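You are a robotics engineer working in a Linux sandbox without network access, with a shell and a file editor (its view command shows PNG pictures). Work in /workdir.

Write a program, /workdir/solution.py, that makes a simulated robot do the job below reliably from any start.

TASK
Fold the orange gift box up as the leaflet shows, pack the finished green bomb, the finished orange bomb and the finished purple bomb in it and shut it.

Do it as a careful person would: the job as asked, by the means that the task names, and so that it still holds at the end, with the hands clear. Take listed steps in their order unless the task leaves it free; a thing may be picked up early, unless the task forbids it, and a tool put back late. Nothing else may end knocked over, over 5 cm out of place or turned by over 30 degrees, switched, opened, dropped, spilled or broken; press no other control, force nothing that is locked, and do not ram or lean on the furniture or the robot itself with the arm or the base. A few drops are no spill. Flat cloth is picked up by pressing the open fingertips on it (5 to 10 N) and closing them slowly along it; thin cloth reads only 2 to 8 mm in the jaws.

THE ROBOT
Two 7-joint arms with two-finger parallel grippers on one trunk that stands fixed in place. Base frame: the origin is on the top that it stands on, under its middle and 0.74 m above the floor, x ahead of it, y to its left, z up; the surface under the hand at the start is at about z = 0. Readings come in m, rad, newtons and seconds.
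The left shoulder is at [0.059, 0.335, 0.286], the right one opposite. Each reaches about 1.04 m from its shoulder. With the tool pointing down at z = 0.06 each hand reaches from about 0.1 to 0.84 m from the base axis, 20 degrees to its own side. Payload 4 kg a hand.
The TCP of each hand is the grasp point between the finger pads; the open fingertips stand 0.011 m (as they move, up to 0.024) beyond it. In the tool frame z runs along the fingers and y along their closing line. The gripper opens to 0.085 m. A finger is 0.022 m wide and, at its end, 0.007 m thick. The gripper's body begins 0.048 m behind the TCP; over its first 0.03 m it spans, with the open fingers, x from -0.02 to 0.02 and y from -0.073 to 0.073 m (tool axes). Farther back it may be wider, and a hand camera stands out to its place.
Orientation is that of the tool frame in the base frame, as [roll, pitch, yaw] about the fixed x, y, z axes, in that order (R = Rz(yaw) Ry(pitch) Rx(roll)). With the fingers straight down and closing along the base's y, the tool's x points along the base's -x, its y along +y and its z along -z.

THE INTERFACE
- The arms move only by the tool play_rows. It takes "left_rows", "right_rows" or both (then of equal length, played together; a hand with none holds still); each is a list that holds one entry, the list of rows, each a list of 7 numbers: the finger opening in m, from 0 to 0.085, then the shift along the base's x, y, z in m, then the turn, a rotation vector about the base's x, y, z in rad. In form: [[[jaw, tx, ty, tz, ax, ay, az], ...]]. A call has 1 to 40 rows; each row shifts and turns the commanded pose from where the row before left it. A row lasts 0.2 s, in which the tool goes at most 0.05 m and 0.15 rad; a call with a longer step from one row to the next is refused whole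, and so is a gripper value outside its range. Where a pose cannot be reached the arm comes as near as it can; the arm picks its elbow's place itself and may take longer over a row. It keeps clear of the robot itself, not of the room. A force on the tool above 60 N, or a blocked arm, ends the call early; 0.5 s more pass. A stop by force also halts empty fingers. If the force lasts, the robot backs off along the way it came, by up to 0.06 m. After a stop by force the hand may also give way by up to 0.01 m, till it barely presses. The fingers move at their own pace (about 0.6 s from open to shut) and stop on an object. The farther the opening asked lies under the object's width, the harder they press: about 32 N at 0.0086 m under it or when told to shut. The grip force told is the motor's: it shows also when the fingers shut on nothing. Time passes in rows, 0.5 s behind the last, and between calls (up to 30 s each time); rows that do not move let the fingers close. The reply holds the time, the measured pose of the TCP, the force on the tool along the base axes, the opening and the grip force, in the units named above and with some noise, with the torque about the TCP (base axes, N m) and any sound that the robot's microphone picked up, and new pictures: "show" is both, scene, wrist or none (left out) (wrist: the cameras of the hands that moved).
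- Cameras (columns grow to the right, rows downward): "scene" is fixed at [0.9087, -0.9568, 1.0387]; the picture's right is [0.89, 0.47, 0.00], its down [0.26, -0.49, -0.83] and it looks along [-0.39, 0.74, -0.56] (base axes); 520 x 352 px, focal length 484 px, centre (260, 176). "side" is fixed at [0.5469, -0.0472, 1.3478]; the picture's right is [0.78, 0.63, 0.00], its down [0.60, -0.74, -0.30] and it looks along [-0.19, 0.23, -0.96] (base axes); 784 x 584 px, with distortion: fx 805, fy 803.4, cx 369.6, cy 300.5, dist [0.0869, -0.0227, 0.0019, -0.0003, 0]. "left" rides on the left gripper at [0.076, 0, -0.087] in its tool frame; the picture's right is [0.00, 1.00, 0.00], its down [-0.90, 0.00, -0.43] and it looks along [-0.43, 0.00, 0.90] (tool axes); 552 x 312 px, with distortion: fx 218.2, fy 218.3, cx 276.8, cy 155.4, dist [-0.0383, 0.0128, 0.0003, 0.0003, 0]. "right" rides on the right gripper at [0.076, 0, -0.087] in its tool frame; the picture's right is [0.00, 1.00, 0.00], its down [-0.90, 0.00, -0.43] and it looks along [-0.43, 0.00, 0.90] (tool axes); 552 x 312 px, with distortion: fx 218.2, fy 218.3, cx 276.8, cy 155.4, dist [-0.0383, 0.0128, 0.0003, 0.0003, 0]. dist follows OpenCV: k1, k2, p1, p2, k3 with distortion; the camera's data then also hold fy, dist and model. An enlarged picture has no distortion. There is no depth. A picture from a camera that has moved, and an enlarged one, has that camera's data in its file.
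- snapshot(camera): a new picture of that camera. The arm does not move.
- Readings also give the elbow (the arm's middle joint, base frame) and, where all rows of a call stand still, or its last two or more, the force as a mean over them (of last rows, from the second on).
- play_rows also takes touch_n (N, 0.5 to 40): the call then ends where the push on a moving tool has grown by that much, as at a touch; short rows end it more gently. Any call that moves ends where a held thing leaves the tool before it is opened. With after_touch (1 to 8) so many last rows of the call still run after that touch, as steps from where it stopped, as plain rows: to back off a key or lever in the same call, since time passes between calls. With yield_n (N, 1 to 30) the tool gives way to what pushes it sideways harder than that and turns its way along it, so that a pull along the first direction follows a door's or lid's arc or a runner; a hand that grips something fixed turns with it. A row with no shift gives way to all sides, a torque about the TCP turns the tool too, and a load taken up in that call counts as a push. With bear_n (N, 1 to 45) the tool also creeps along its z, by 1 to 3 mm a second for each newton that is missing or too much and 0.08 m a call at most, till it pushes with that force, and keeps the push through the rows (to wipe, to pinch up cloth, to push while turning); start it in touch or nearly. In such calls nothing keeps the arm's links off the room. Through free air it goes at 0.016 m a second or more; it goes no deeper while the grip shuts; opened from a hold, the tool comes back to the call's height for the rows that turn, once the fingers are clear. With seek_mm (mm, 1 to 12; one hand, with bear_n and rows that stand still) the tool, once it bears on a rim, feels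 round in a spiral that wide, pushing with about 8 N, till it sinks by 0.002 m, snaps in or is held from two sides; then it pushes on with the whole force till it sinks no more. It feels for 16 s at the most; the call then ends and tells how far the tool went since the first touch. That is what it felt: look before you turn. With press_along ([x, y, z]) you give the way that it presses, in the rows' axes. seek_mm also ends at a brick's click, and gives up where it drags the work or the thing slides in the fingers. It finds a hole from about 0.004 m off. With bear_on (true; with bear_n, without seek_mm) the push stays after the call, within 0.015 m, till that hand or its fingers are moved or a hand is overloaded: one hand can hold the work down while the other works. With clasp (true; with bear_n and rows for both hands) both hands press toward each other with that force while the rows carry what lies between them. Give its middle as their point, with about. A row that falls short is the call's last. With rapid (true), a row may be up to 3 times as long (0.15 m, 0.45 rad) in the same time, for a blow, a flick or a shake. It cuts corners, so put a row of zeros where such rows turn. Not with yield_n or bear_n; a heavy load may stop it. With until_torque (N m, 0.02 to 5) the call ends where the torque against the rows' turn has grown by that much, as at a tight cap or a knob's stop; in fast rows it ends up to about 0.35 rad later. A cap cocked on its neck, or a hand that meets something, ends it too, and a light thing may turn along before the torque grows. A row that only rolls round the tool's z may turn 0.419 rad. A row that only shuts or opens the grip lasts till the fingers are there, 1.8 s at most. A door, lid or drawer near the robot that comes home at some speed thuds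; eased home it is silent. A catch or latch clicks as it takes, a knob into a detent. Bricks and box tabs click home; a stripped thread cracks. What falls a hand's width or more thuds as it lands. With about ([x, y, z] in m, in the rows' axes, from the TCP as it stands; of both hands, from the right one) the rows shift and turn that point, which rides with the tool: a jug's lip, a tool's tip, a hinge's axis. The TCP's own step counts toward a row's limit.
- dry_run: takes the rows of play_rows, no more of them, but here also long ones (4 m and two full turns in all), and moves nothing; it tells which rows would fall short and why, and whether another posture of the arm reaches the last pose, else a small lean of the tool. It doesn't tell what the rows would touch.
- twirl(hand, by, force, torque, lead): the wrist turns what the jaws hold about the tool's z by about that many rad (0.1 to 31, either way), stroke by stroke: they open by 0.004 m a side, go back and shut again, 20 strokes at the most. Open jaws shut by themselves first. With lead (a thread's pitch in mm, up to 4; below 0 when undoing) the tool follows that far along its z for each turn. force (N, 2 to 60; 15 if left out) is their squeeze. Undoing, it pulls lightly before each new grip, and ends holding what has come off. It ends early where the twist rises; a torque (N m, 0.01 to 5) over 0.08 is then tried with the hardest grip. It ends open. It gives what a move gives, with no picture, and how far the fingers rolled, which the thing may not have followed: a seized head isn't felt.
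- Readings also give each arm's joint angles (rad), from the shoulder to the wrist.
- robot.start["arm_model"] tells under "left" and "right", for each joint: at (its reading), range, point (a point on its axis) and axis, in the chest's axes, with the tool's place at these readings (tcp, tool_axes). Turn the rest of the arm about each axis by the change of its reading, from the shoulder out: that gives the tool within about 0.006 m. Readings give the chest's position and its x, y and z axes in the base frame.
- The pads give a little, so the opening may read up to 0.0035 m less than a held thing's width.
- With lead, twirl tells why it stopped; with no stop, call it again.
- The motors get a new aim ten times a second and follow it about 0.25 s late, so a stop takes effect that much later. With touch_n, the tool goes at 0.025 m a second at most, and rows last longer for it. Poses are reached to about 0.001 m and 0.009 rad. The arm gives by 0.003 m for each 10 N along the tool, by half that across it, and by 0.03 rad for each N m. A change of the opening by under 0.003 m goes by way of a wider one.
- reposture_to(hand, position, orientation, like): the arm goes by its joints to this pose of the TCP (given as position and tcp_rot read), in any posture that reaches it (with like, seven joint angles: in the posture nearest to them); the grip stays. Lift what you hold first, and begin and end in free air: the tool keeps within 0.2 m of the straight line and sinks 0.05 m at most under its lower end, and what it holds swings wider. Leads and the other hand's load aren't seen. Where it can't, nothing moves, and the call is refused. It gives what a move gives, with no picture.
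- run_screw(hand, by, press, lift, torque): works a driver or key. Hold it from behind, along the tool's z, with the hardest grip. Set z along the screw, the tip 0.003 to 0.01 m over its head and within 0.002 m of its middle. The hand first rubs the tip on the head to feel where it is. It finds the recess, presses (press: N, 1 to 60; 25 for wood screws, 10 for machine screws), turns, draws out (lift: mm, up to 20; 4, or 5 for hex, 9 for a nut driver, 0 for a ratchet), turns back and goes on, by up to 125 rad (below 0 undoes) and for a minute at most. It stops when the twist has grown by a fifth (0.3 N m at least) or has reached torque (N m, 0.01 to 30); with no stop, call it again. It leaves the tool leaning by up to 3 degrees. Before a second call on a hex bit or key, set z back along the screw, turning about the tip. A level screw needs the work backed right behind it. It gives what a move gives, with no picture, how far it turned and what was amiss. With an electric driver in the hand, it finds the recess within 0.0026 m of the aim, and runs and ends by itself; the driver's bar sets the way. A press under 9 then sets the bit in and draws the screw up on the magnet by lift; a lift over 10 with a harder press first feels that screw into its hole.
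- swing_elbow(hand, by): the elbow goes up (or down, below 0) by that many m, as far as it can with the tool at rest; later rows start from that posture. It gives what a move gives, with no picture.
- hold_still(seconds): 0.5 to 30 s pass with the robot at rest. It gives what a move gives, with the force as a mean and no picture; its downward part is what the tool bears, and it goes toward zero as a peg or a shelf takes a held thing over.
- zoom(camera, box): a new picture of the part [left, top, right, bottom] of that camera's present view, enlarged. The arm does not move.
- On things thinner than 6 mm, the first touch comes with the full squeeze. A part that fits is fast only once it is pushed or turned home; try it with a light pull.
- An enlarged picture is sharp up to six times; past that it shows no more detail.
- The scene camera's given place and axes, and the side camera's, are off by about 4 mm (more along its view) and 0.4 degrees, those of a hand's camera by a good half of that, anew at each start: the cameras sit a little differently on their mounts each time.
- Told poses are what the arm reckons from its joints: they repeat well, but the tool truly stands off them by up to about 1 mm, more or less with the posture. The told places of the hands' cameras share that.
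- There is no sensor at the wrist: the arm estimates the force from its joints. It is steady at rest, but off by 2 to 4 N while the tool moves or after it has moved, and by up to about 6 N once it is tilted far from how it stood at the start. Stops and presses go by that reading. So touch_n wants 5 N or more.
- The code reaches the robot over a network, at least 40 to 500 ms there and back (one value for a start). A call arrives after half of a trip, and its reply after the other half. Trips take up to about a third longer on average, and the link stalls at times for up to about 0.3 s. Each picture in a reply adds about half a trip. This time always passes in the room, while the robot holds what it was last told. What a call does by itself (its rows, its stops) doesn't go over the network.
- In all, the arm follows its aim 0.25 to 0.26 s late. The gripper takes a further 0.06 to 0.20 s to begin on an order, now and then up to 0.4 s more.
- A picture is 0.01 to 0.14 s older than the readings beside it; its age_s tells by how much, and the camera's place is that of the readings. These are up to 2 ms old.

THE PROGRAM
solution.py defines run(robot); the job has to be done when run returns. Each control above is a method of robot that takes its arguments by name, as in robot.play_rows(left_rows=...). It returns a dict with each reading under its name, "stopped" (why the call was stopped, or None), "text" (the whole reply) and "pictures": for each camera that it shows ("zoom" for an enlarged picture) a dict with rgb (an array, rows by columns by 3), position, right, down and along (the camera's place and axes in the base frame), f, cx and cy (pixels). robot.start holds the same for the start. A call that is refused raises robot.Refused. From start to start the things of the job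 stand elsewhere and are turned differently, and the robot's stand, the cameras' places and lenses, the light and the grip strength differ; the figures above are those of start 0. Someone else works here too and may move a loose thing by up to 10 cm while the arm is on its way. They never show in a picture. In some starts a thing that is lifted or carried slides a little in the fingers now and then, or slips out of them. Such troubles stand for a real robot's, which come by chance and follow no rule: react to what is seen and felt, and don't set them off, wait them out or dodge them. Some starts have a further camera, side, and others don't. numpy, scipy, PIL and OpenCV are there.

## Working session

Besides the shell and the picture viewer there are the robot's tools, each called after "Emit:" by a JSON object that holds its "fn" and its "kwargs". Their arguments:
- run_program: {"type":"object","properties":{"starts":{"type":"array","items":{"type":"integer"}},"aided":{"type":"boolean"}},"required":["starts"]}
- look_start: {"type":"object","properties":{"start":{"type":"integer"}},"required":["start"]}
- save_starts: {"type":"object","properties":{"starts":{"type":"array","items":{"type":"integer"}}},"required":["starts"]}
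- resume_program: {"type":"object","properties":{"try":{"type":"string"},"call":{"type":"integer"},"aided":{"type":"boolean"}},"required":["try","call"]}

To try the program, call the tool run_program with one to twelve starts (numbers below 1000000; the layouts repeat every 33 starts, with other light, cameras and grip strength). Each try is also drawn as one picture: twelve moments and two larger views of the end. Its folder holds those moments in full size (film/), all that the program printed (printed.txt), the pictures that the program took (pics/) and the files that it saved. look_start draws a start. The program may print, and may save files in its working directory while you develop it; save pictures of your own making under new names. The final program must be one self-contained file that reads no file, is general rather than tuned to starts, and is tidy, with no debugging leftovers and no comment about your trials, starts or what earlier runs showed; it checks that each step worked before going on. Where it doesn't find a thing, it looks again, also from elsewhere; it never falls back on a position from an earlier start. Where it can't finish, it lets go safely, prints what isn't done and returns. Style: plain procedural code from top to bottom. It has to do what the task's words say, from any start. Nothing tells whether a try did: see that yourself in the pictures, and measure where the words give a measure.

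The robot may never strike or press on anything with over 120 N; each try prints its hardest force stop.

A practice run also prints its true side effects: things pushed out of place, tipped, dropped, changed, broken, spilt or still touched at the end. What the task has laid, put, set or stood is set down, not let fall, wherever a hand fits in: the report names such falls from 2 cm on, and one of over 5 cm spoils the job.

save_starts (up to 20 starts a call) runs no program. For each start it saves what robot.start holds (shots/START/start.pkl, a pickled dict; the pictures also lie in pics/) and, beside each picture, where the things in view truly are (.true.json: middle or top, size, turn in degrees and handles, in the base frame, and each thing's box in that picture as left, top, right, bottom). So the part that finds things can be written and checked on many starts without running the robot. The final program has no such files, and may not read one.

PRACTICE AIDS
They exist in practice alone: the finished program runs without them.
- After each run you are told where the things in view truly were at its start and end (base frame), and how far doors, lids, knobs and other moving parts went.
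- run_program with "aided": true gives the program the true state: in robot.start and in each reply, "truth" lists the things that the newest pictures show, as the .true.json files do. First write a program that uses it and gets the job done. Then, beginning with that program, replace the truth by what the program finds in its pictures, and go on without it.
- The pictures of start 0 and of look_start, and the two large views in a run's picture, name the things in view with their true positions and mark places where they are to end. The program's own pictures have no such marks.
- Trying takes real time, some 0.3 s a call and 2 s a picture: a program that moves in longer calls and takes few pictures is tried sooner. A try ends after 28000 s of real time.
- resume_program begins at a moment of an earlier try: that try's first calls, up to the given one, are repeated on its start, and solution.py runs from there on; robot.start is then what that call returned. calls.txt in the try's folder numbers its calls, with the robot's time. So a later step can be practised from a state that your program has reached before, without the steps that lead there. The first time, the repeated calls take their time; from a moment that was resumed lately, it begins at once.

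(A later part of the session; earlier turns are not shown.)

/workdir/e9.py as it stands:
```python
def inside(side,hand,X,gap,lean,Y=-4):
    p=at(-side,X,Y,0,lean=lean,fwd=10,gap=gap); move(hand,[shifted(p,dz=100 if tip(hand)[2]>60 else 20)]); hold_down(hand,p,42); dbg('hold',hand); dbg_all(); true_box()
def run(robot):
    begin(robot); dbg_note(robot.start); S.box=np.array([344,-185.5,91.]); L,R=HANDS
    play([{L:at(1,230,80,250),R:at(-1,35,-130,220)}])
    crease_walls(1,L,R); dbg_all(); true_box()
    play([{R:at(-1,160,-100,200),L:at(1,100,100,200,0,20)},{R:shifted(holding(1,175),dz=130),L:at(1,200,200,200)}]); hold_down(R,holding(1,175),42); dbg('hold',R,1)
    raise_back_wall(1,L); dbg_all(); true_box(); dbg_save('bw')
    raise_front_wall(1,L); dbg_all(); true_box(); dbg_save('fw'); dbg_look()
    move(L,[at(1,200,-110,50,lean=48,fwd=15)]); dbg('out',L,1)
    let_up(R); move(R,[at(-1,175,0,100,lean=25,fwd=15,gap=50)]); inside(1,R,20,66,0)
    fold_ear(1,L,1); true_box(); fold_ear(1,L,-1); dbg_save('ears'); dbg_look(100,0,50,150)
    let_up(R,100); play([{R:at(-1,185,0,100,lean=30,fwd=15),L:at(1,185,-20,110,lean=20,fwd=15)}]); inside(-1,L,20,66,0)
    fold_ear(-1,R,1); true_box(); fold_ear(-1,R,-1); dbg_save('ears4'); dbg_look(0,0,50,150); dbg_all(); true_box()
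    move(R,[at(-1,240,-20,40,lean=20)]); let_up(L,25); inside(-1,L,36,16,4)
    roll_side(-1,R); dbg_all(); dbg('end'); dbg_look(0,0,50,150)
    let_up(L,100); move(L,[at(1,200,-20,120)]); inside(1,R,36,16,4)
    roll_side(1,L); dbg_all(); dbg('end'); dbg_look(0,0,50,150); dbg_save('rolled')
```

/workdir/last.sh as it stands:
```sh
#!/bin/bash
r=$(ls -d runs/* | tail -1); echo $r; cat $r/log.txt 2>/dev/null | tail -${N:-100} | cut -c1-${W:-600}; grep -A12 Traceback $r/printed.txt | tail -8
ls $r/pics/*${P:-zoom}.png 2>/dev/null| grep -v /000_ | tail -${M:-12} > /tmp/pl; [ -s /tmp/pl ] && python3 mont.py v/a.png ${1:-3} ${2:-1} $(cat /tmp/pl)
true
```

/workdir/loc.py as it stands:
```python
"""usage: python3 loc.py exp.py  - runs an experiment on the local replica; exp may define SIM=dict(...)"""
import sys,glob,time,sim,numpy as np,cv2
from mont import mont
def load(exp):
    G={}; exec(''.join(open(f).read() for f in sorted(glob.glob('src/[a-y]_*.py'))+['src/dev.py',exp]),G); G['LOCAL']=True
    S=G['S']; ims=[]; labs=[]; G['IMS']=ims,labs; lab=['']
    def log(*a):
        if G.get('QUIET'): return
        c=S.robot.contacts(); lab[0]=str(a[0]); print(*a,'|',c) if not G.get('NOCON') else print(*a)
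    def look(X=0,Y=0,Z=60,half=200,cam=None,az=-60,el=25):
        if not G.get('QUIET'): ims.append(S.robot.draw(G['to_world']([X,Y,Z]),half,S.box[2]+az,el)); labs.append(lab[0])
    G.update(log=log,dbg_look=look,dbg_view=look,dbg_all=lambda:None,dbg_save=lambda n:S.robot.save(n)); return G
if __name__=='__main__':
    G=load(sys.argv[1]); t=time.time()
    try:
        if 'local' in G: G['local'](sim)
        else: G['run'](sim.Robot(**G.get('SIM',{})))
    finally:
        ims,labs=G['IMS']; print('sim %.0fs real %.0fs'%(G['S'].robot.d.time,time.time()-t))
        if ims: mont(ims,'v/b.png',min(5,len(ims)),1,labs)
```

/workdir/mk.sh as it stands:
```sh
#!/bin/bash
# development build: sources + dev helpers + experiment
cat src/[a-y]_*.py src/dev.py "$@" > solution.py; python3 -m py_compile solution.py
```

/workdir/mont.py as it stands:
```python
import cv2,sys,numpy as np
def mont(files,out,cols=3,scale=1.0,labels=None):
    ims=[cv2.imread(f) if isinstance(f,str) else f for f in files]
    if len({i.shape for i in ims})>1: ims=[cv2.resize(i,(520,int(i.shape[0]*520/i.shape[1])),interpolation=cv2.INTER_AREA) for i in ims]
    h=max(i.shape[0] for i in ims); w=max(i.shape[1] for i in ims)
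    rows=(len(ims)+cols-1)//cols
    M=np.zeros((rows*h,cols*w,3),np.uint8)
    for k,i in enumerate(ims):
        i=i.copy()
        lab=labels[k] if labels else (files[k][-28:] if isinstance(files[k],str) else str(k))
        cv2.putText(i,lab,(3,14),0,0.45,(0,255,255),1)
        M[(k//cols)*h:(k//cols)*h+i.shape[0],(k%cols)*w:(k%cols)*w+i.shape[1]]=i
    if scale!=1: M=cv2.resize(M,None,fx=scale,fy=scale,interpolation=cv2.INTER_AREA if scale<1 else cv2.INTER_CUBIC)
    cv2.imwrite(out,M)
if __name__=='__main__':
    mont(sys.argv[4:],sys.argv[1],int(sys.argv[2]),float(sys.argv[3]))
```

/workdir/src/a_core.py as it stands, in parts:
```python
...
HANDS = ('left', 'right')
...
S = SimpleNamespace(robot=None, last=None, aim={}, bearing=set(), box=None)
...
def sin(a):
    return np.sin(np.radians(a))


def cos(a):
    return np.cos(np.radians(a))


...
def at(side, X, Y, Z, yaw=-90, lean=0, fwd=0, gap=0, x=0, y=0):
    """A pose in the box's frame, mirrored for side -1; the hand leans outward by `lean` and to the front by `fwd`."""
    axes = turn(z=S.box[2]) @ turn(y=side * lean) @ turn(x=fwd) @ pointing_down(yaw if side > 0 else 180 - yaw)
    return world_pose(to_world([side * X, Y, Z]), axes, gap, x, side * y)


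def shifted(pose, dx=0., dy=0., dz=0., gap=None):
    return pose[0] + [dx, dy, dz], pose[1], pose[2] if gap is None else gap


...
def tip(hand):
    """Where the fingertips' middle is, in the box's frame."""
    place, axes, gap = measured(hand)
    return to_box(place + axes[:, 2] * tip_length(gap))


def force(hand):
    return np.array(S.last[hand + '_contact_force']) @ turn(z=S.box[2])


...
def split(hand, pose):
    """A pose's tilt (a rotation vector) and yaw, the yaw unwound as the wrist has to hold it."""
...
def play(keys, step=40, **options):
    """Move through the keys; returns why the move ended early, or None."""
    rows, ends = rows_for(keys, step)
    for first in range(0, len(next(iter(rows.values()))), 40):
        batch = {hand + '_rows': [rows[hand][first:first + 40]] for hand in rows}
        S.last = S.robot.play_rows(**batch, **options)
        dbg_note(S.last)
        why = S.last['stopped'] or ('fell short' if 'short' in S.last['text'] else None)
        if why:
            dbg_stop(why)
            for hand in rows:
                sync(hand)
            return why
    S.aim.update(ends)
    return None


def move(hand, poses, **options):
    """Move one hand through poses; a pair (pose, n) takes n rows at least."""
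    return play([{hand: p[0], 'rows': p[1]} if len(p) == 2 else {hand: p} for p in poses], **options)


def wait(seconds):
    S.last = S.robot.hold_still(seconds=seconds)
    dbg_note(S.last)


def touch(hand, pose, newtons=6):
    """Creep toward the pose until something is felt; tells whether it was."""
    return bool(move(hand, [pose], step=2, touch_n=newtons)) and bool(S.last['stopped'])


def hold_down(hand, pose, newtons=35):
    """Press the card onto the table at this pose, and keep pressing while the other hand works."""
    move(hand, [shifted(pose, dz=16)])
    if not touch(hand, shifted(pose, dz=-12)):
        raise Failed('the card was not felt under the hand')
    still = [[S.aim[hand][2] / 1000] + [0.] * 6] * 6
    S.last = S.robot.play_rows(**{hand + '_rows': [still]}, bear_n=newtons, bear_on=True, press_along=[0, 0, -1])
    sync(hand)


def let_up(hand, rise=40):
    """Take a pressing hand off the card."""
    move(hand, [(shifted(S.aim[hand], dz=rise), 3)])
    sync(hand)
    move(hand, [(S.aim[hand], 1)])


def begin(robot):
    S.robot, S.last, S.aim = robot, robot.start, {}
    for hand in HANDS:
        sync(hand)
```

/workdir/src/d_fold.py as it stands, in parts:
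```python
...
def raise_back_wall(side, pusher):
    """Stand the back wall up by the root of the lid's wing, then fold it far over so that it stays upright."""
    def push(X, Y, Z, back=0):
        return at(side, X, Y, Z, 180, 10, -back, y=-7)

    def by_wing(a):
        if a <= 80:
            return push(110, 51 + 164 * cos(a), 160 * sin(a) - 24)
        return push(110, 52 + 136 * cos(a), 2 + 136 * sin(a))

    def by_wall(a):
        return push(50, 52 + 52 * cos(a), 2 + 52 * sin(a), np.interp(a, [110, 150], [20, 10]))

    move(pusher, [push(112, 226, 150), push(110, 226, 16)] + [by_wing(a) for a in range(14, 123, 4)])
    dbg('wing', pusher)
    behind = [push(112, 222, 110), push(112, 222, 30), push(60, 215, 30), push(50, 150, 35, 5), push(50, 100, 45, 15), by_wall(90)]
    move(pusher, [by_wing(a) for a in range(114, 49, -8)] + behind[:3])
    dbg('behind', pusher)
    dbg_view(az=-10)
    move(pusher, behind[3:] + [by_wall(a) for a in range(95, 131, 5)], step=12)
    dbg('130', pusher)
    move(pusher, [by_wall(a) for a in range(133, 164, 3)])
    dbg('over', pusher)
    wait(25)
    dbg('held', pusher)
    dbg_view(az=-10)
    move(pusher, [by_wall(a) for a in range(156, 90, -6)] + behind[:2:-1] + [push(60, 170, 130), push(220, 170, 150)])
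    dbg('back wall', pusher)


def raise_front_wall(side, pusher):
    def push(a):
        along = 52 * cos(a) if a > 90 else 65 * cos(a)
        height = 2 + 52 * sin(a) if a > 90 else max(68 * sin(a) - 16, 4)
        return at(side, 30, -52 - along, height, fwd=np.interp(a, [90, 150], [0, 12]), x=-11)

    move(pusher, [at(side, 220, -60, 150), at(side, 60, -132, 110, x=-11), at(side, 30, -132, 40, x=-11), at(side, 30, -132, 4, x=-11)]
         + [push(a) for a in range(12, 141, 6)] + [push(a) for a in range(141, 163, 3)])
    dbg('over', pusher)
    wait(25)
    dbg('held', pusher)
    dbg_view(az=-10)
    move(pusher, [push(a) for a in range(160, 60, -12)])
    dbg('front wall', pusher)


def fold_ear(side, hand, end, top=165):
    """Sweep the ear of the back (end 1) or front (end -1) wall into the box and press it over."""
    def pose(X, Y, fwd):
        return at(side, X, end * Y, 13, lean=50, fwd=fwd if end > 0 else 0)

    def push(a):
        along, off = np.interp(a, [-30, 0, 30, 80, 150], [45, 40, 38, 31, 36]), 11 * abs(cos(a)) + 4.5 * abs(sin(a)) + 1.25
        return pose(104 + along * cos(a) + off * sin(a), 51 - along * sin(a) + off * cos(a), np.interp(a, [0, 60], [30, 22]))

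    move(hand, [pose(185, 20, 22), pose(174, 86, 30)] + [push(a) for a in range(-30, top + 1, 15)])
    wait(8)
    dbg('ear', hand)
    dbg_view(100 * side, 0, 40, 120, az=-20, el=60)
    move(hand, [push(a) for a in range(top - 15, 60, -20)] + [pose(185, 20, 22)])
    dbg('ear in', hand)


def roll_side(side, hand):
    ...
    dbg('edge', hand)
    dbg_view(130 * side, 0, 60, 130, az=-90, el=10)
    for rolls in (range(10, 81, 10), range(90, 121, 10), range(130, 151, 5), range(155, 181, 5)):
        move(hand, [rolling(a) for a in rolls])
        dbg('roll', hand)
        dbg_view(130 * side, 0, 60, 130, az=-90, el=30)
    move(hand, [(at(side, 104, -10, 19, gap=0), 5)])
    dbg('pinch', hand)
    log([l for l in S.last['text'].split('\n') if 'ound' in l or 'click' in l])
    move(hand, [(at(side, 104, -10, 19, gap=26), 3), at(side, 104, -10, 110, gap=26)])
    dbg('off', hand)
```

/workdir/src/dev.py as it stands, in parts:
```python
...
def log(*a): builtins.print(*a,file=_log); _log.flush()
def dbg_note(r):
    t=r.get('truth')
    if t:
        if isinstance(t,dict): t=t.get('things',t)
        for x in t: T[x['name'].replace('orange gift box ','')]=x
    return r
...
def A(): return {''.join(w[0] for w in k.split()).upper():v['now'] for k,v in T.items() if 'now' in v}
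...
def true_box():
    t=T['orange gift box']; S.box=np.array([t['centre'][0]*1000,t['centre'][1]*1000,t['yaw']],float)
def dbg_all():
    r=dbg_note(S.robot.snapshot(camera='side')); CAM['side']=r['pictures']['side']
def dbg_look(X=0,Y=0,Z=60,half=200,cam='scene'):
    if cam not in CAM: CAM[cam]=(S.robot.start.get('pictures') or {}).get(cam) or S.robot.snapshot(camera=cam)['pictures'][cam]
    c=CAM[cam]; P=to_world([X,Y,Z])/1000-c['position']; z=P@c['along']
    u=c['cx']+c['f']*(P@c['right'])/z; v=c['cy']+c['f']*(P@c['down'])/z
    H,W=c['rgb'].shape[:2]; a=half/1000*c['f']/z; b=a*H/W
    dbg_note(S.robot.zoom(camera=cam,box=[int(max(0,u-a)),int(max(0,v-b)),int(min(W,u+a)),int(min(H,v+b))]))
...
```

```bash
cd /workdir && M=30 ./last.sh 5 0.5 | grep -v "^rest\|^touched"
```

```text
runs/029_start7
lifted r [ -41 -129 13] F[-2 -9 -2] g0 [343 -187 91 t4] BW=4 FW=2
lifted r [ -40 -111 45] F[-2 -8 2] g0 [343 -187 91] FW=44
creased r [ -40 -138 2] F[-1 1 0] g0 [343 -187 91] FW=19
curled r [-40 -16 131] F[-1 -3 1] g0 [320 -187 91 t57] BW=57 FW=33
uncurled r [ -39 -137 99] F[-0 0 -1] g0 [340 -187 91 t22] BW=22 FW=19
hold r [-174 -0 6] F[ 1 3 40] g80 q[-36 41 -8 129 -35 28 -26] [344 -187 91] BW=19 FW=19
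wing l [110 -13 117] F[0 3 3] g0 [344 -187 91] BW=19 FW=19 L=6 LIW=2 LWT=-2 RLW=4
behind l [ 59 222 30] F[1 2 2] g0 [344 -187 91] BW=52 FW=19 LIW=2 LWT=-2
130 l [49 26 41] F[3 1 6] g0 [344 -187 91] BW=123 FW=19 LIW=2 LWT=-2
over l [49 13 27] F[ 5 10 25] g0 [345 -187 91] BW=146 FW=19 LBE=-12 LIW=2 LWT=-2 RBE=-12
held l [49 8 19] F[-0 0 10] g0 [345 -187 91] BW=158 FW=19 LBE=-60 LIW=2 LWT=-2 RBE=-60
back wall l [220 177 149] F[ 1 -0 2] g0 [345 -187 91] BW=97 FW=19 LBE=-34 LIW=2 LWT=-2 RBE=-60
over l [ 29 -18 28] F[ 4 -4 22] g0 [342 -187 91] BW=97 FW=147 LBE=-34 LFE=-13 LIW=2 LWT=-2 RBE=-60 RFE=-13
held l [ 29 -13 18] F[ 2 -2 8] g0 [342 -188 91] BW=97 FW=159 LBE=-34 LFE=-61 LIW=2 LWT=-2 RBE=-34 RFE=-61
front wall l [ 30 -92 44] F[0 2 2] g0 [342 -188 91] BW=97 FW=95 LBE=-34 LFE=-34 LIW=2 LWT=-2 RBE=-34 RFE=-34
out l [ 200 -110 49] F[1 1 1] g0 q[-18 63 -45 99 -17 37 10] [342 -188 91] BW=97 FW=95 LBE=-34 LFE=-34 LIW=2 LWT=-2 RBE=-34 RFE=-34
hold r [-20 -3 3] F[-1 8 40] g74 [343 -101 87] BW=97 FW=95 LBE=-34 LFE=-34 RBE=-34 RFE=-34 TF=-2
ear l [73 30 11] F[ 3 -2 3] g0 [352 -115 88] BW=80 FW=95 LBE=-34 LFE=-34 RBE=171 RFE=4 TF=-2
ear in l [185 21 12] F[2 1 2] g0 [352 -115 88] BW=80 FW=95 LBE=-34 LFE=-34 RBE=102 RFE=4 TF=-2
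ear l [ 73 -28 12] F[ 4 -0 2] g0 [352 -114 88] BW=80 FW=90 LBE=-34 LFE=-34 RBE=102 RFE=160 TF=-2
ear in l [185 -19 11] F[ 0 -2 2] g0 [352 -114 88] BW=80 FW=90 LBE=-34 LFE=-34 RBE=102 RFE=95 TF=-2
hold l [17 -4 4] F[ 7 10 42] g74 [352 -115 88] BW=80 FW=90 LBE=-34 LFE=-34 RBE=102 RFE=95 TF=-2
ear r [-74 29 9] F[ 2 -1 1] g0 [352 -115 87] BW=83 FW=90 LBE=-34 LFE=-34 RBE=102 RFE=95 TF=-2
ear in r [-186 21 10] F[1 0 1] g0 [353 -115 87] BW=83 FW=90 LBE=-34 LFE=-34 RBE=102 RFE=95 TF=-2
ear r [-73 -29 10] F[-0 2 1] g0 [353 -116 87] BW=83 FW=91 LBE=-34 LFE=-34 RBE=102 RFE=95 TF=-2
ear in r [-184 -20 10] F[-0 0 3] g0 [353 -116 87] BW=83 FW=91 LBE=-34 LFE=-34 RBE=102 RFE=95 TF=-2
hold l [35 -4 5] F[ 8 8 43] g17 [353 -116 87] BW=83 FW=91 LBE=-34 LFE=-34 RBE=102 RFE=95 TF=-2
lifted r [-254 -22 29] F[-9 -1 1] g0 [353 -117 87] BW=83 FW=91 LBE=-34 LFE=-34 LIW=13 LWT=12 RBE=102 RFE=95 TF=-2
lifted r [-215 -21 95] F[-1 2 0] g0 [354 -117 87] BW=83 FW=91 LBE=-34 LFE=-34 LIW=19 LOW=27 LWT=17 RBE=102 RFE=95 TF=-2
creased r [-273 -9 10] F[ 0 -1 -1] g0 [354 -117 87] BW=83 FW=91 LBE=-34 LFE=-34 LIW=7 LOW=8 LWT=5 RBE=102 RFE=95 TF=-2
edge r [-125 -10 115] F[-3 -1 0] g0 [354 -117 87] BW=83 FW=91 LBE=-34 LFE=-34 LIW=12 LOW=78 LWT=12 RBE=102 RFE=95 TF=-2
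roll r [-93 -10 66] F[2 0 3] g76 [354 -117 87] BW=83 FW=87 LBE=-34 LFE=-37 LIW=18 LOW=93 LWT=54 RBE=102 RFE=95 TF=-2
roll r [-85 -10 44] F[0 0 2] g50 [354 -118 87] BW=83 FW=86 LBE=-34 LFE=-37 LIW=18 LOW=94 LWT=94 RBE=102 RFE=95 TF=-2
roll r [-93 -11 29] F[-1 2 0] g34 [355 -118 87] BW=83 FW=85 LBE=-34 LFE=-35 LIW=15 LOW=91 LWT=127 RBE=102 RFE=95 TF=-2
roll r [-101 -11 27] F[ 5 2 16] g22 [355 -118 87] BW=83 FW=85 LBE=-34 LFE=-34 LOW=88 LWT=155 RBE=102 RFE=95 TF=-2
pinch r [-101 -11 27] F[ 3 2 18] g22 [355 -118 87] BW=83 FW=85 LBE=-34 LFE=-34 LOW=87 LWT=155 RBE=102 RFE=95 TF=-2
[]
off r [-104 -10 111] F[-1 -0 -2] g26 [355 -118 87] BW=83 FW=85 LBE=-34 LFE=-34 LIW=7 LOW=51 LWT=90 RBE=101 RFE=95 TF=-2
end  [355 -118 87] BW=83 FW=85 LBE=-34 LFE=-34 LIW=7 LOW=51 LWT=90 RBE=101 RFE=95 TF=-2
hold r [-39 -5 3] F[-7 6 43] g20 [356 -112 87] BW=83 FW=85 LBE=-34 LFE=-34 LIW=9 LOW=34 LWT=118 RBE=101 RFE=76 TF=-2
lifted l [254 -22 28] F[7 1 3] g0 [357 -112 87] BW=83 FW=85 LBE=-34 LFE=-34 LIW=9 LOW=30 LWT=117 RBE=101 RFE=76 RIW=12 RWT=11 TF=-2
lifted l [215 -22 96] F[4 1 3] g0 [357 -112 88] BW=83 FW=85 LBE=-34 LFE=-34 LIW=9 LOW=30 LWT=116 RBE=101 RFE=76 RIW=14 RWT=20 TF=-2
creased l [272 -11 10] F[ 2 -0 3] g0 [357 -111 88] BW=83 FW=85 LBE=-34 LFE=-34 LIW=9 LOW=29 LWT=116 RBE=101 RFE=76 RIW=3 ROW=8 RWT=7 TF=-2
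edge l [125 -10 115] F[3 2 3] g0 [357 -111 88] BW=83 FW=84 LBE=-34 LFE=-34 LIW=9 LOW=29 LWT=116 RBE=101 RFE=88 RIW=8 ROW=79 RWT=14 TF=-2
roll l [ 94 -10 66] F[1 1 4] g78 [357 -111 88] BW=83 FW=84 LBE=-34 LFE=-34 LIW=9 LOW=29 LWT=116 RBE=102 RFE=100 RIW=13 ROW=91 RWT=63 TF=-2
roll l [ 85 -11 45] F[1 1 5] g50 [357 -111 88] BW=83 FW=84 LBE=-34 LFE=-34 LIW=9 LOW=29 LWT=116 RBE=104 RFE=97 RIW=44 ROW=91 RWT=73 TF=-2
roll l [ 93 -11 29] F[1 1 4] g33 [357 -111 88] BW=83 FW=84 LBE=-34 LFE=-34 LIW=9 LOW=29 LWT=116 RBE=94 RFE=95 RIW=60 ROW=90 RWT=89 TF=-2
roll l [101 -11 25] F[-2 2 11] g17 [358 -111 88] BW=83 FW=84 LBE=-34 LFE=-34 LIW=9 LOW=29 LWT=116 RBE=89 RFE=89 RIW=85 ROW=89 RWT=84 TF=-2
pinch l [102 -11 25] F[-2 2 13] g16 [358 -111 88] BW=83 FW=84 LBE=-34 LFE=-34 LIW=9 LOW=29 LWT=116 RBE=89 RFE=89 RIW=88 ROW=89 RWT=82 TF=-2
[]
off l [105 -11 111] F[ 0 -1 1] g26 [358 -111 88] BW=83 FW=84 LBE=-34 LFE=-34 LIW=9 LOW=29 LWT=116 RBE=89 RFE=89 RIW=101 ROW=90 RWT=78 TF=-2
end  [358 -111 88] BW=83 FW=84 LBE=-34 LFE=-34 LIW=9 LOW=29 LWT=116 RBE=89 RFE=89 RIW=101 ROW=90 RWT=78 TF=-2
```

```bash
cd /workdir && python3 - <<'E'
s=open('src/d_fold.py').read()
s=s.replace("wait(25)","wait(22)").replace("for a in range(133, 164, 3)]","for a in range(132, 160, 3)]").replace("for a in range(141, 163, 3)]","for a in range(140, 159, 3)]")
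s=s.replace("end * Y, 13,","end * Y, 15,").replace("pose(174, 86, 30)] + [push(a) for a in range(-30, top + 1, 15)])","pose(180, 90, 32), pose(150, 106, 32)] + [push(a) for a in range(-45, top + 1, 15)])").replace("[0, 60], [30, 22]","[0, 60], [32, 24]").replace("wait(8)","wait(6)")
open('src/d_fold.py','w').write(s)
s=open('src/a_core.py').read()
s=s.replace("""    move(hand, [shifted(pose, dz=16)])
""","""    move(hand, [backed(pose, 16)])
""").replace("""def shifted(""","""def backed(pose, distance):
    \"\"\"The pose drawn back along the fingers.\"\"\"
    return pose[0] - distance * pose[1][:, 2], pose[1], pose[2]


def shifted(""").replace("touch(hand, shifted(pose, dz=-12))","touch(hand, backed(pose, -12))")
open('src/a_core.py','w').write(s)
s=open('e9.py').read()
s=s.replace("Y=-4):","Y=3):").replace("fwd=10,gap=gap); move(hand,[shifted(p,dz=100 if tip(hand)[2]>60 else 20)])","fwd=16,gap=gap); move(hand,[backed(p,100 if tip(hand)[2]>60 else 20)])")
s=s.replace("at(-1,175,0,100,lean=25,fwd=15,gap=50)","at(-1,175,-10,30,lean=25,fwd=15,gap=50),at(-1,175,-30,100,lean=25,fwd=15,gap=50)").replace("let_up(R,100); play([{R:at(-1,185,0,100,lean=30,fwd=15),L:at(1,185,-20,110,lean=20,fwd=15)}])","let_up(R,16); move(R,[backed(S.aim[R],90)]); play([{R:at(-1,185,-25,100,lean=30,fwd=16),L:at(1,185,-25,110,lean=20,fwd=16)}])")
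s=s.replace("let_up(L,100); move(L,[at(1,200,-20,120)]);","let_up(L,16); move(L,[backed(S.aim[L],90),at(1,200,-30,120,fwd=10)]);")
open('e9.py','w').write(s)
s=open('src/dev.py').read()
s=s.replace("def dbg_note(r):\n","def dbg_note(r):\n    for l in (r.get('text') or '').split('\\n'):\n        if 'click' in l or 'thud' in l or 'crack' in l: log('  SOUND',l[:200])\n")
open('src/dev.py','w').write(s)
s=open('src/d_fold.py').read()
s=s.replace("""    log([l for l in S.last['text'].split('\\n') if 'ound' in l or 'click' in l])
""","")
open('src/d_fold.py','w').write(s)
E
python3 loc.py e9.py | cut -c1-230 | grep "^hold\|^ear\|^end" | sed 's/base:[lr].pad=[0-9]*//g'; ./mk.sh e9.py
```

```text
hold r [-179 0 7] F[ 1 1 38] g75 q[0 0 0 0 0 0 0] [344 -186 91] BW=19 FW=20 | BW:l+pad=18 BW:l-pad=12 LIW:r-pad=19 LIW:r+pad=19
hold r [-26 -8 67] F[-8 4 37] g74 [309 -101 93] BW=114 FW=97 | FW:r-pad=35
ear l [108 19 23] F[14 -3 10] g0 [343 -116 90] BW=107 FW=125 L=2 RBE=11 RLW=3 | LFE:LOW=3 LFE:r+pad=10 RBE:ROW=23 RBE:l+link=16 RLW:l+drv=1 TF:rbody=1 TF:rcube=12
ear in l [104 21 24] F[14 1 4] g0 [343 -119 91] BW=108 FW=125 LFE=3 RBE=12 RLW=5 ROW=-2 RWT=2 | 
ear l [122 -20 17] F[22 2 -1] g0 [274 -140 79 t14] BW=141 FW=68 L=4 LBE=-2 RBE=-7 RFE=9 RIW=2 ROW=6 RWT=8 TF=-34 | RBE:base=12 LBE:base=13 FW:r-link=2 RFE:ROW=17 RFE:l+fol=1 RFE:l+pad=13 RBE:ROW=3 LBE:LOW=5 L:rcube=19 RLW:l+fol=7 
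ear in l [118 -21 17] F[24 1 -1] g0 [272 -142 78 t16] BW=142 FW=65 L=6 LBE=-2 RBE=-8 RFE=11 RLW=-4 ROW=7 RWT=8 TF=-36 | 
hold l [ 24 -12 62] F[-8 -4 37] g74 [274 -142 81] BW=114 FW=85 TF=-16 | FW:l-pad=37
ear r [-69 31 12] F[-3 2 1] g0 [328 -98 80] BW=108 FW=130 L=-2 LBE=5 TF=-16 | FW:l-pad=37 LBE:r-link=31 LBE:LOW=23 RBE:ROW=3 TF:lcube=3 LOW:r+pad=4 LBE:r+fol=7 FW:l+pad=11 LBE:r+pad=14 LBE:r+link=30 RFE:ROW=1 L:lcube=4
ear in r [-181 21 12] F[-0 -0 -0] g0 [331 -100 82] BW=107 FW=132 TF=-16 | FW:l-pad=5 LBE:LOW=3 LBE:r+link=3 L:lcube=1 LBE:r-link=2
ear r [-68 -28 12] F[ 0 -0 -0] g0 [300 -76 76] BW=114 FW=109 TF=-16 | FW:l-pad=9 RFE:ROW=1 L:lcube=1 LFE:LOW=11 LFE:r+pad=10
ear in r [-181 -19 12] F[-0 0 -0] g0 [300 -76 76] BW=114 FW=109 TF=-16 | 
hold l [38 5 6] F[ 1 6 30] g15 [307 -79 76] BW=96 FW=126 L=-2 TF=-16 | FW:l-pad=41 TF:lcube=2 FW:l-fol=7 FW:l-link=20 L:lcube=2 FW:l+fol=5 RFE:ROW=5 RFE:base=9 LFE:base=9 LFE:LOW=5 
end  [314 -79 76] BW=72 FW=141 L=3 LIW=11 LLW=53 LWT=3 RFE=-2 TF=-16 | 
hold r [-39 3 6] F[-1 2 39] g17 [322 -8 83 t1] BW=86 FW=173 LIW=11 LLW=29 LWT=3 RFE=-80 TF=-16 | RFE:base=191 LFE:base=225  FW:l+fol=7 FW:l-fol=13 RFE:ROW=31 LFE:LOW=184 LLW:rcube=16 FW:l-link=9 FW:r-pad=9 LFE:r+pad=2
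end  [319 -5 83 t2] BW=87 FW=180 LFE=-2 LIW=11 LLW=30 LOW=2 LWT=3 RFE=-90 RIW=25 TF=-16 | 
```

Emit:
{"fn": "run_program", "kwargs": {"starts": [7], "aided": true}}

```text
start 7: the program ran to its end; ended at 321 s after 117 calls; force stops 0; side effects: giftbox is still touched; picture: runs/030_start7/film.png
truly, at the start (base frame, m): orange gift box middle [0.344, -0.185, 0.001], turned 91.0 degrees; finished green bomb middle [0.198, 0.213, 0.038], turned -178.0 degrees; orange gift box inside top [0.34, -0.185, 0.003], turned 91.0 degrees; finished orange bomb middle [0.185, 0.124, 0.038], turned 160.0 degrees; finished purple bomb middle [0.173, 0.035, 0.038], turned 177.0 degrees; orange gift box front wall middle [0.429, -0.184, 0.001], turned to 0.0 degrees (shut 90.0, open 0.0); orange gift box left front ear middle [0.429, -0.311, 0.001], turned to -0.0 degrees (shut 90.0, open 0.0); orange gift box left outer wall middle [0.346, -0.327, 0.001], turned to -0.0 degrees (shut 90.0, open 0.0); orange gift box back wall middle [0.258, -0.187, 0.001], turned to -0.0 degrees (shut 90.0, open 0.0); orange gift box right front ear middle [0.426, -0.057, 0.001], turned to -0.0 degrees (shut 90.0, open 0.0); orange gift box left wall top middle [0.346, -0.364, 0.001], turned to -0.0 degrees (shut 90.0, open 0.0); orange gift box left back ear middle [0.262, -0.313, 0.001], turned to 0.0 degrees (shut 90.0, open 0.0); orange gift box right outer wall middle [0.342, -0.044, 0.001], turned to -0.0 degrees (shut 90.0, open 0.0); orange gift box right inner wall middle [0.341, 0.029, 0.001], turned to -0.0 degrees (shut 90.0, open 0.0); orange gift box left inner wall middle [0.347, -0.4, 0.001], turned to -0.0 degrees (shut 90.0, open 0.0); orange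 gift box right wall top middle [0.341, -0.007, 0.001], turned to -0.0 degrees (shut 90.0, open 0.0)
truly, at the end (base frame, m): orange gift box middle [0.349, -0.189, 0.001], turned 91.0 degrees; finished green bomb middle [0.198, 0.213, 0.038], turned -178.0 degrees; orange gift box inside top [0.345, -0.189, 0.003], turned 91.0 degrees; finished orange bomb middle [0.185, 0.124, 0.038], turned 160.0 degrees; finished purple bomb middle [0.173, 0.035, 0.038], turned 177.0 degrees; orange gift box right inner wall middle [0.346, -0.068, 0.076], turned to 59.5 degrees (shut 90.0, open 0.0); orange gift box front wall middle [0.403, -0.188, 0.035], turned to 85.4 degrees (shut 90.0, open 0.0); orange gift box left front ear middle [0.383, -0.292, 0.036], turned to 90.7 degrees (shut 90.0, open 0.0); orange gift box back wall middle [0.292, -0.19, 0.035], turned to 80.4 degrees (shut 90.0, open 0.0); orange gift box left back ear middle [0.317, -0.293, 0.037], turned to 92.5 degrees (shut 90.0, open 0.0); orange gift box right lid wing middle [0.274, -0.068, 0.118], turned to -0.3 degrees (shut 90.0, open 0.0); orange gift box right wall top middle [0.345, -0.039, 0.057], turned to 41.4 degrees (shut 90.0, open 0.0); orange gift box right front ear middle [0.377, -0.084, 0.036], turned to 89.4 degrees (shut 90.0, open 0.0); orange gift box left outer wall middle [0.352, -0.331, 0.003], turned to 3.1 degrees (shut 90.0, open 0.0); orange gift box right back ear middle [0.312, -0.085, 0.037], turned to 87.6 degrees (shut 90.0, open 0.0); orange gift box right outer wall middle [0.345, -0.06, 0.028], turned to 50.5 degrees (shut 90.0, open 0.0)
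truly, parts that move: orange gift box front wall turns from 90 (shut) to 0 (open) degrees: 0 at the start, 0 to 152.6 on the way, 85.4 at the end; orange gift box left front ear turns from 90 (shut) to 0 (open) degrees: -0 at the start, -37.9 to 159.6 on the way, 90.7 at the end; orange gift box left outer wall turns from 90 (shut) to 0 (open) degrees: -0 at the start, -0 to 3.1 on the way, 3.1 at the end; orange gift box back wall turns from 90 (shut) to 0 (open) degrees: -0 at the start, -0 to 150 on the way, 80.4 at the end; orange gift box right front ear turns from 90 (shut) to 0 (open) degrees: -0 at the start, -37.9 to 158 on the way, 89.4 at the end; orange gift box left wall top turns from 90 (shut) to 0 (open) degrees: -0 at the start, -1.9 to 12 on the way, 4.2 at the end; orange gift box left back ear turns from 90 (shut) to 0 (open) degrees: 0 at the start, -27.6 to 158.5 on the way, 92.5 at the end; orange gift box right outer wall turns from 90 (shut) to 0 (open) degrees: -0 at the start, -0 to 90.1 on the way, 50.5 at the end
```

```bash
cd /workdir && M=30 ./last.sh 3 0.8 | grep -v "^rest\|^touched\|^lifted\|^creased" | tail -42 | sed 's/LIW=2 LWT=-2//;s/TF=-2//'
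```

```text
runs/030_start7
curled r [-39 -17 131] F[-1 -3 2] g0 [321 -188 91 t57] BW=57 FW=32
uncurled r [ -40 -137 99] F[-0 0 -1] g0 [340 -187 91 t22] BW=22 FW=19
hold r [-178 -1 5] F[ 2 2 41] g81 q[-36 41 -7 129 -35 29 -25] [344 -187 91] BW=20 FW=18
wing l [110 -13 118] F[ 2 -0 2] g0 [345 -187 91] BW=20 FW=18 L=7  RLW=4
behind l [ 60 222 30] F[2 1 2] g0 [345 -187 91] BW=52 FW=18 
130 l [49 25 42] F[-0 2 6] g0 [345 -187 91] BW=122 FW=18 
over l [49 13 28] F[ 3 7 20] g0 [345 -187 91] BW=144 FW=18 LBE=-8  RBE=-8
held l [49 11 25] F[ 1 3 14] g0 [346 -188 91] BW=150 FW=18 LBE=-28  RBE=-28
back wall l [220 177 150] F[ 1 -0 3] g0 [345 -188 91] BW=90 FW=18 LBE=-13  RBE=-13
over l [ 29 -19 30] F[ 4 -4 17] g0 [343 -188 91] BW=90 FW=145 LBE=-13 LFE=-10  RBE=-13 RFE=-10
held l [ 29 -16 24] F[ 3 -3 9] g0 [343 -188 91] BW=90 FW=153 LBE=-13 LFE=-38  RBE=-13 RFE=-38
front wall l [ 30 -91 45] F[-0 1 2] g0 [343 -188 91] BW=90 FW=91 LBE=-13 LFE=-19  RBE=-13 RFE=-19
out l [ 200 -110 50] F[ 1 -1 2] g0 q[-18 63 -45 99 -17 37 11] [343 -188 91] BW=90 FW=91 LBE=-13 LFE=-19  RBE=-13 RFE=-19
hold r [-19 2 4] F[-0 8 41] g75 [344 -188 91] BW=89 FW=91 LBE=-13 LFE=-19 RBE=-13 RFE=-19
ear l [72 29 14] F[ 3 -2 1] g0 [344 -188 92] BW=82 FW=91 LBE=-13 LFE=-19 RBE=158 RFE=-19
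ear in l [185 21 14] F[ 1 -2 2] g0 [344 -188 92] BW=81 FW=91 LBE=-13 LFE=-19 RBE=92 RFE=-19
ear l [ 72 -29 15] F[1 1 0] g0 [345 -188 92] BW=81 FW=86 LBE=-13 LFE=-19 RBE=92 RFE=158
ear in l [185 -20 14] F[ 2 -1 1] g0 [345 -188 92] BW=81 FW=86 LBE=-13 LFE=-19 RBE=92 RFE=93
hold l [17 1 5] F[ 7 7 40] g74 [345 -188 92] BW=81 FW=86 LBE=-13 LFE=-19 RBE=92 RFE=93
ear r [-72 31 14] F[ 1 -1 3] g0 [345 -188 91] BW=80 FW=86 LBE=158 LFE=-19 RBE=92 RFE=93
ear in r [-185 22 14] F[ 3 -1 2] g0 [346 -188 91] BW=80 FW=86 LBE=93 LFE=-19 RBE=92 RFE=93
ear r [-73 -27 13] F[1 1 2] g0 [346 -189 91] BW=80 FW=85 LBE=93 LFE=160 RBE=92 RFE=93
ear in r [-184 -18 13] F[-0 1 2] g0 [346 -189 91] BW=80 FW=85 LBE=93 LFE=94 RBE=92 RFE=93
hold l [34 -0 6] F[11 7 42] g18 [346 -188 91] BW=80 FW=85 LBE=93 LFE=94 RBE=92 RFE=93
edge r [-125 -10 115] F[-1 -0 -0] g0 [347 -190 91] BW=80 FW=85 LBE=93 LFE=94 LOW=3 LWT=4 RBE=92 RFE=92
roll r [-93 -11 65] F[ 1 -1 2] g76 [347 -190 91] BW=80 FW=85 LBE=93 LFE=94 LOW=3 LWT=4 RBE=92 RFE=92
roll r [-85 -10 43] F[ 0 -0 1] g50 [347 -190 91] BW=80 FW=85 LBE=93 LFE=94 LOW=3 LWT=4 RBE=92 RFE=92
roll r [-93 -11 28] F[1 0 0] g33 [347 -190 91] BW=80 FW=85 LBE=93 LFE=94 LOW=3 LWT=4 RBE=92 RFE=92
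roll r [-104 -10 20] F[ 1 1 -2] g10 [347 -190 91] BW=80 FW=85 LBE=93 LFE=94 LIW=7 LOW=3 LWT=4 RBE=92 RFE=92
pinch r [-105 -10 19] F[-1 1 -1] g2 [347 -190 91] BW=80 FW=86 LBE=93 LFE=91 LIW=7 LOW=3 LWT=4 RBE=92 RFE=92
off r [-105 -10 110] F[-1 -0 -1] g26 [347 -191 91] BW=80 FW=86 LBE=92 LFE=91 LIW=7 LOW=3 LWT=4 RBE=92 RFE=92
end  [347 -191 91] BW=80 FW=86 LBE=92 LFE=91 LIW=7 LOW=3 LWT=4 RBE=92 RFE=92
hold r [-39 2 4] F[-6 6 43] g19 [347 -190 91] BW=80 FW=86 LBE=92 LFE=91 LIW=7 LOW=3 LWT=4 RBE=92 RFE=92
edge l [124 -10 114] F[0 2 3] g0 [348 -189 91] BW=80 FW=86 LBE=92 LFE=91 LIW=7 LOW=3 LWT=4 RBE=92 RFE=92 RIW=9 ROW=79 RWT=13
roll l [ 92 -10 65] F[ 1 -1 5] g76 [348 -189 91] BW=80 FW=85 LBE=92 LFE=91 LIW=7 LOW=3 LWT=4 RBE=92 RFE=93 RIW=13 ROW=90 RWT=66
roll l [ 85 -10 43] F[ 0 -0 2] g50 [348 -189 91] BW=80 FW=85 LBE=92 LFE=91 LIW=7 LOW=3 LWT=4 RBE=93 RFE=93 RIW=43 ROW=90 RWT=76
roll l [ 92 -10 28] F[-2 -0 4] g33 [348 -189 91] BW=80 FW=85 LBE=92 LFE=91 LIW=7 LOW=3 LWT=4 RBE=93 RFE=93 RIW=72 ROW=90 RWT=76
roll l [103 -10 22] F[1 2 7] g12 [349 -189 91] BW=80 FW=85 LBE=92 LFE=91 LIW=7 LOW=3 LWT=4 RBE=90 RFE=89 RIW=104 ROW=90 RWT=72
pinch l [105 -10 22] F[ 2 2 10] g8 [349 -189 91] BW=80 FW=85 LBE=92 LFE=91 LIW=7 LOW=3 LWT=4 RBE=90 RFE=90 RIW=109 ROW=90 RWT=71
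off l [104 -10 110] F[-0 0 0] g26 [349 -189 91] BW=80 FW=85 LBE=92 LFE=91 LIW=7 LOW=3 LWT=4 RBE=88 RFE=89 RIW=60 ROW=50 RWT=41
end  [349 -189 91] BW=80 FW=85 LBE=92 LFE=91 LIW=7 LOW=3 LWT=4 RBE=88 RFE=89 RIW=60 ROW=50 RWT=41
```

```bash
cd /workdir && grep "^rest\|^touched\|^lifted\|^creased" runs/030_start7/log.txt | sed 's/BW=8.*LFE=9.//;s/RBE=.*RFE=9.//' ; sed -n 60,117p runs/030_start7/calls.txt | tr '\n' ';' | sed 's/play_rows//g'
```

```text
touched r [ -39 -139 -1] F[-1 1 2] g0 [344 -187 91] 
lifted r [ -40 -130 14] F[ -1 -10 -2] g0 [344 -187 91 t4] BW=4 FW=2
rest r [ -40 -138 2] F[-2 1 1] g0 [344 -187 91] 
lifted r [ -40 -112 46] F[-2 -9 3] g0 [344 -187 91] FW=44
rest r [ -40 -137 2] F[-1 1 0] g0 [344 -187 91] FW=19
creased r [ -40 -137 2] F[-1 1 0] g0 [344 -187 91] FW=19
touched r [-267 -20 0] F[-0 -1 0] g0 [346 -189 91]  
lifted r [-253 -23 29] F[-7 -1 -0] g0 [346 -189 91]  LIW=13 LWT=12 
rest r [-267 -23 3] F[-1 0 2] g0 [346 -189 91]  
lifted r [-214 -23 95] F[-1 0 -3] g0 [346 -189 91]  LOW=2 LWT=4 
rest r [-268 -22 3] F[-1 1 -0] g0 [346 -190 91]  LOW=2 LWT=4 
creased r [-273 -11 10] F[-1 -2 1] g0 [347 -190 91]  LOW=2 LWT=4 
touched l [267 -22 1] F[-1 1 2] g0 [348 -190 91]  LIW=7 LOW=3 LWT=4 
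lifted l [253 -22 29] F[ 5 -1 4] g0 [348 -190 91]  LIW=7 LOW=3 LWT=4  RIW=12 RWT=12
rest l [268 -22 3] F[1 2 2] g0 [348 -190 91]  LIW=7 LOW=3 LWT=4 
lifted l [214 -21 95] F[2 1 1] g0 [348 -190 91]  LIW=7 LOW=3 LWT=4  RIW=15 ROW=28 RWT=19
rest l [268 -22 4] F[1 2 3] g0 [348 -190 91]  LIW=7 LOW=3 LWT=4  RIW=3 ROW=9 RWT=6
creased l [272 -10 10] F[-1 -0 3] g0 [348 -190 91]  LIW=7 LOW=3 LWT=4  RIW=3 ROW=9 RWT=6
60 195.1 s ;61 201.7 s hold_still;62 203.8 s ;63 209.7 s ;64 216.2 s hold_still;65 218.9 s ;66 219.0 s zoom;67 219.1 s snapshot;68 220.5 s ;69 221.6 s ;70 222.4 s ;71 223.4 s ;72 224.1 s ;73 226.1 s ;74 227.8 s ;75 227.9 s snapshot;76 231.3 s ;77 233.4 s ;78 235.6 s ;79 238.9 s ;80 240.5 s ;81 246.4 s ;82 249.8 s ;83 252.8 s ;84 257.5 s ;85 260.2 s ;86 261.7 s ;87 263.3 s ;88 265.0 s ;89 267.2 s ;90 269.3 s ;91 269.4 s snapshot;92 269.5 s zoom;93 270.4 s ;94 271.2 s ;95 273.5 s ;96 274.6 s ;97 275.8 s ;98 277.8 s ;99 279.6 s ;100 279.6 s snapshot;101 282.8 s ;102 284.2 s ;103 286.3 s ;104 289.6 s ;105 291.2 s ;106 297.2 s ;107 300.5 s ;108 303.5 s ;109 308.3 s ;110 311.8 s ;111 313.1 s ;112 314.7 s ;113 316.4 s ;114 318.3 s ;115 320.5 s ;116 320.5 s snapshot;117 320.6 s zoom;
```

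```bash
cd /workdir && cat > t3.py <<'E'
def run(robot):
    begin(robot); dbg_note(robot.start); L,R=HANDS; S.box=np.array([346,-188,91.]); dbg_all(); true_box(); dbg_look(-200,0,10,90,'side')
    length=141.5; hand=R
    edge=lambda r, z: at(-1, 107 + r, -22, z, 180, lean=-1.5, x=11)
    level=tip(R)[2]; log('level',level)
    def st(t):
        a=A(); h=1.25+68.5*sin(a['LOW'])+5.9*sin(a['LOW']+a['LWT'])+67*sin(a['LOW']+a['LWT']+a['LIW'])
        log(t,tip(R),force(R),'h %.1f over %.1f'%(h,h-(tip(R)[2]-level)),a['LOW'],a['LWT'],a['LIW'])
    r = length - 7
    for stage in (13, 46):
        arc = [edge(r * cos(a), level + r * sin(a)) for a in np.arange(2, stage, 2.5)]
        move(hand, [(edge(length + 6, level - 1.5), 2), (edge(r, level - 1.5), 5)]); st('sq'); move(hand,[(edge(r, level + 1), 2)])
        for i in range(0,len(arc),3 if stage>20 else 5): move(hand,arc[i:i+(3 if stage>20 else 5)]); st('arc')
        rest = 0.4 * stage
        move(hand, arc[-2:int(rest / 2.5):-1] + [(edge(length + 8, level + length * sin(rest)), 3), edge(length + 8, level + 3)]); st('rest')
E
./mk.sh t3.py
```

```text
(no output)
```

Emit:
{"fn": "resume_program", "kwargs": {"try": "030_start7", "call": 78, "aided": true}}

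```text
start 7: the program ran to its end; ended at 256 s after 15 calls; force stops 0; side effects: giftbox is still touched; picture: runs/031_start7/film.png
truly, at the start (base frame, m): orange gift box middle [0.344, -0.185, 0.001], turned 91.0 degrees; finished green bomb middle [0.198, 0.213, 0.038], turned -178.0 degrees; orange gift box inside top [0.34, -0.185, 0.003], turned 91.0 degrees; finished orange bomb middle [0.185, 0.124, 0.038], turned 160.0 degrees; finished purple bomb middle [0.173, 0.035, 0.038], turned 177.0 degrees; orange gift box front wall middle [0.429, -0.184, 0.001], turned to 0.0 degrees (shut 90.0, open 0.0); orange gift box left front ear middle [0.429, -0.311, 0.001], turned to -0.0 degrees (shut 90.0, open 0.0); orange gift box left outer wall middle [0.346, -0.327, 0.001], turned to -0.0 degrees (shut 90.0, open 0.0); orange gift box back wall middle [0.258, -0.187, 0.001], turned to -0.0 degrees (shut 90.0, open 0.0); orange gift box right front ear middle [0.426, -0.057, 0.001], turned to -0.0 degrees (shut 90.0, open 0.0); orange gift box left wall top middle [0.346, -0.364, 0.001], turned to -0.0 degrees (shut 90.0, open 0.0); orange gift box left back ear middle [0.262, -0.313, 0.001], turned to 0.0 degrees (shut 90.0, open 0.0); orange gift box right outer wall middle [0.342, -0.044, 0.001], turned to -0.0 degrees (shut 90.0, open 0.0); orange gift box right inner wall middle [0.341, 0.029, 0.001], turned to -0.0 degrees (shut 90.0, open 0.0); orange gift box left inner wall middle [0.347, -0.4, 0.001], turned to -0.0 degrees (shut 90.0, open 0.0); orange gift box right wall top middle [0.341, -0.007, 0.001], turned to -0.0 degrees (shut 90.0, open 0.0)
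truly, at the end (base frame, m): orange gift box middle [0.347, -0.19, 0.001], turned 91.0 degrees; finished green bomb middle [0.198, 0.213, 0.038], turned -178.0 degrees; orange gift box inside top [0.343, -0.19, 0.003], turned 91.0 degrees; finished orange bomb middle [0.185, 0.124, 0.038], turned 160.0 degrees; finished purple bomb middle [0.173, 0.035, 0.038], turned 177.0 degrees; orange gift box left inner wall middle [0.351, -0.401, 0.027], turned to 4.6 degrees (shut 90.0, open 0.0); orange gift box front wall middle [0.401, -0.188, 0.035], turned to 85.4 degrees (shut 90.0, open 0.0); orange gift box right front ear middle [0.376, -0.086, 0.036], turned to 92.5 degrees (shut 90.0, open 0.0); orange gift box back wall middle [0.289, -0.191, 0.035], turned to 79.7 degrees (shut 90.0, open 0.0); orange gift box right back ear middle [0.31, -0.087, 0.037], turned to 92.4 degrees (shut 90.0, open 0.0); orange gift box left wall top middle [0.35, -0.367, 0.014], turned to 7.3 degrees (shut 90.0, open 0.0); orange gift box right outer wall middle [0.344, -0.048, 0.001], turned to 0.1 degrees (shut 90.0, open 0.0); orange gift box lid middle [0.274, -0.191, 0.118], turned to -0.7 degrees (shut 90.0, open 0.0); orange gift box left outer wall middle [0.35, -0.331, 0.007], turned to 9.7 degrees (shut 90.0, open 0.0); orange gift box left front ear middle [0.38, -0.291, 0.036], turned to 94.2 degrees (shut 90.0, open 0.0); orange gift box right wall top middle [0.343, -0.011, 0.001], turned to -0.0 degrees (shut 90.0, open 0.0)
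truly, parts that move: orange gift box front wall turns from 90 (shut) to 0 (open) degrees: 0 at the start, 0 to 152.6 on the way, 85.4 at the end; orange gift box left front ear turns from 90 (shut) to 0 (open) degrees: -0 at the start, -37.9 to 159.6 on the way, 94.2 at the end; orange gift box left outer wall turns from 90 (shut) to 0 (open) degrees: -0 at the start, -0 to 27.8 on the way, 9.7 at the end; orange gift box back wall turns from 90 (shut) to 0 (open) degrees: -0 at the start, -0 to 150 on the way, 79.7 at the end; orange gift box right front ear turns from 90 (shut) to 0 (open) degrees: -0 at the start, -37.9 to 158 on the way, 92.5 at the end; orange gift box left wall top turns from 90 (shut) to 0 (open) degrees: -0 at the start, -1.9 to 19.4 on the way, 7.3 at the end; orange gift box left back ear turns from 90 (shut) to 0 (open) degrees: 0 at the start, -27.6 to 158.5 on the way, 92.6 at the end; orange gift box right outer wall turns from 90 (shut) to 0 (open) degrees: -0 at the start, -0 to 0.5 on the way, 0.1 at the end
```

```bash
cd /workdir && ./last.sh
```

```text
runs/031_start7
level -0.29249840006592365
sq [-258.9  -23.3    0. ] [-14.7  -0.6   2.1] h 1.3 over 1.0 0.1 -1.0 0.9
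arc [-253.1  -23.2   28.8] [-6.9 -1.1 -1. ] h 30.1 over 1.0 -0.0 11.9 12.5
rest [-267.5  -22.     2.5] [ 0.1 -0.9 -0.2] h 2.6 over -0.2 0.0 0.5 0.6
sq [-259.2  -22.7   -0.2] [-11.3   0.7   3.3] h 2.5 over 2.4 0.0 0.4 0.6
arc [-256.7  -22.6   17.8] [-10.    0.5  -0.5] h 20.1 over 2.0 -0.0 7.4 8.3
arc [-250.2  -22.8   34.6] [-4.7  1.1  0.1] h 37.3 over 2.4 0.2 15.4 15.1
arc [-243.9  -22.9   50.9] [-3.  -0.  -1.8] h 53.8 over 2.6 6.3 17.2 16.1
arc [-235.5  -22.9   66.7] [-2.5 -0.8 -1. ] h 69.4 over 2.4 12.6 19.3 16.5
arc [-226.1  -22.6   81.1] [-2.5  0.8 -2.1] h 83.7 over 2.3 20.1 19.2 16.1
arc [-214.7  -22.1   94.2] [-1.9 -0.5 -0.1] h 97.1 over 2.6 27.8 19.4 15.5
rest [-267.4  -22.     2.8] [-0.7  0.4 -0.2] h 39.2 over 36.1 9.7 7.3 4.6
```

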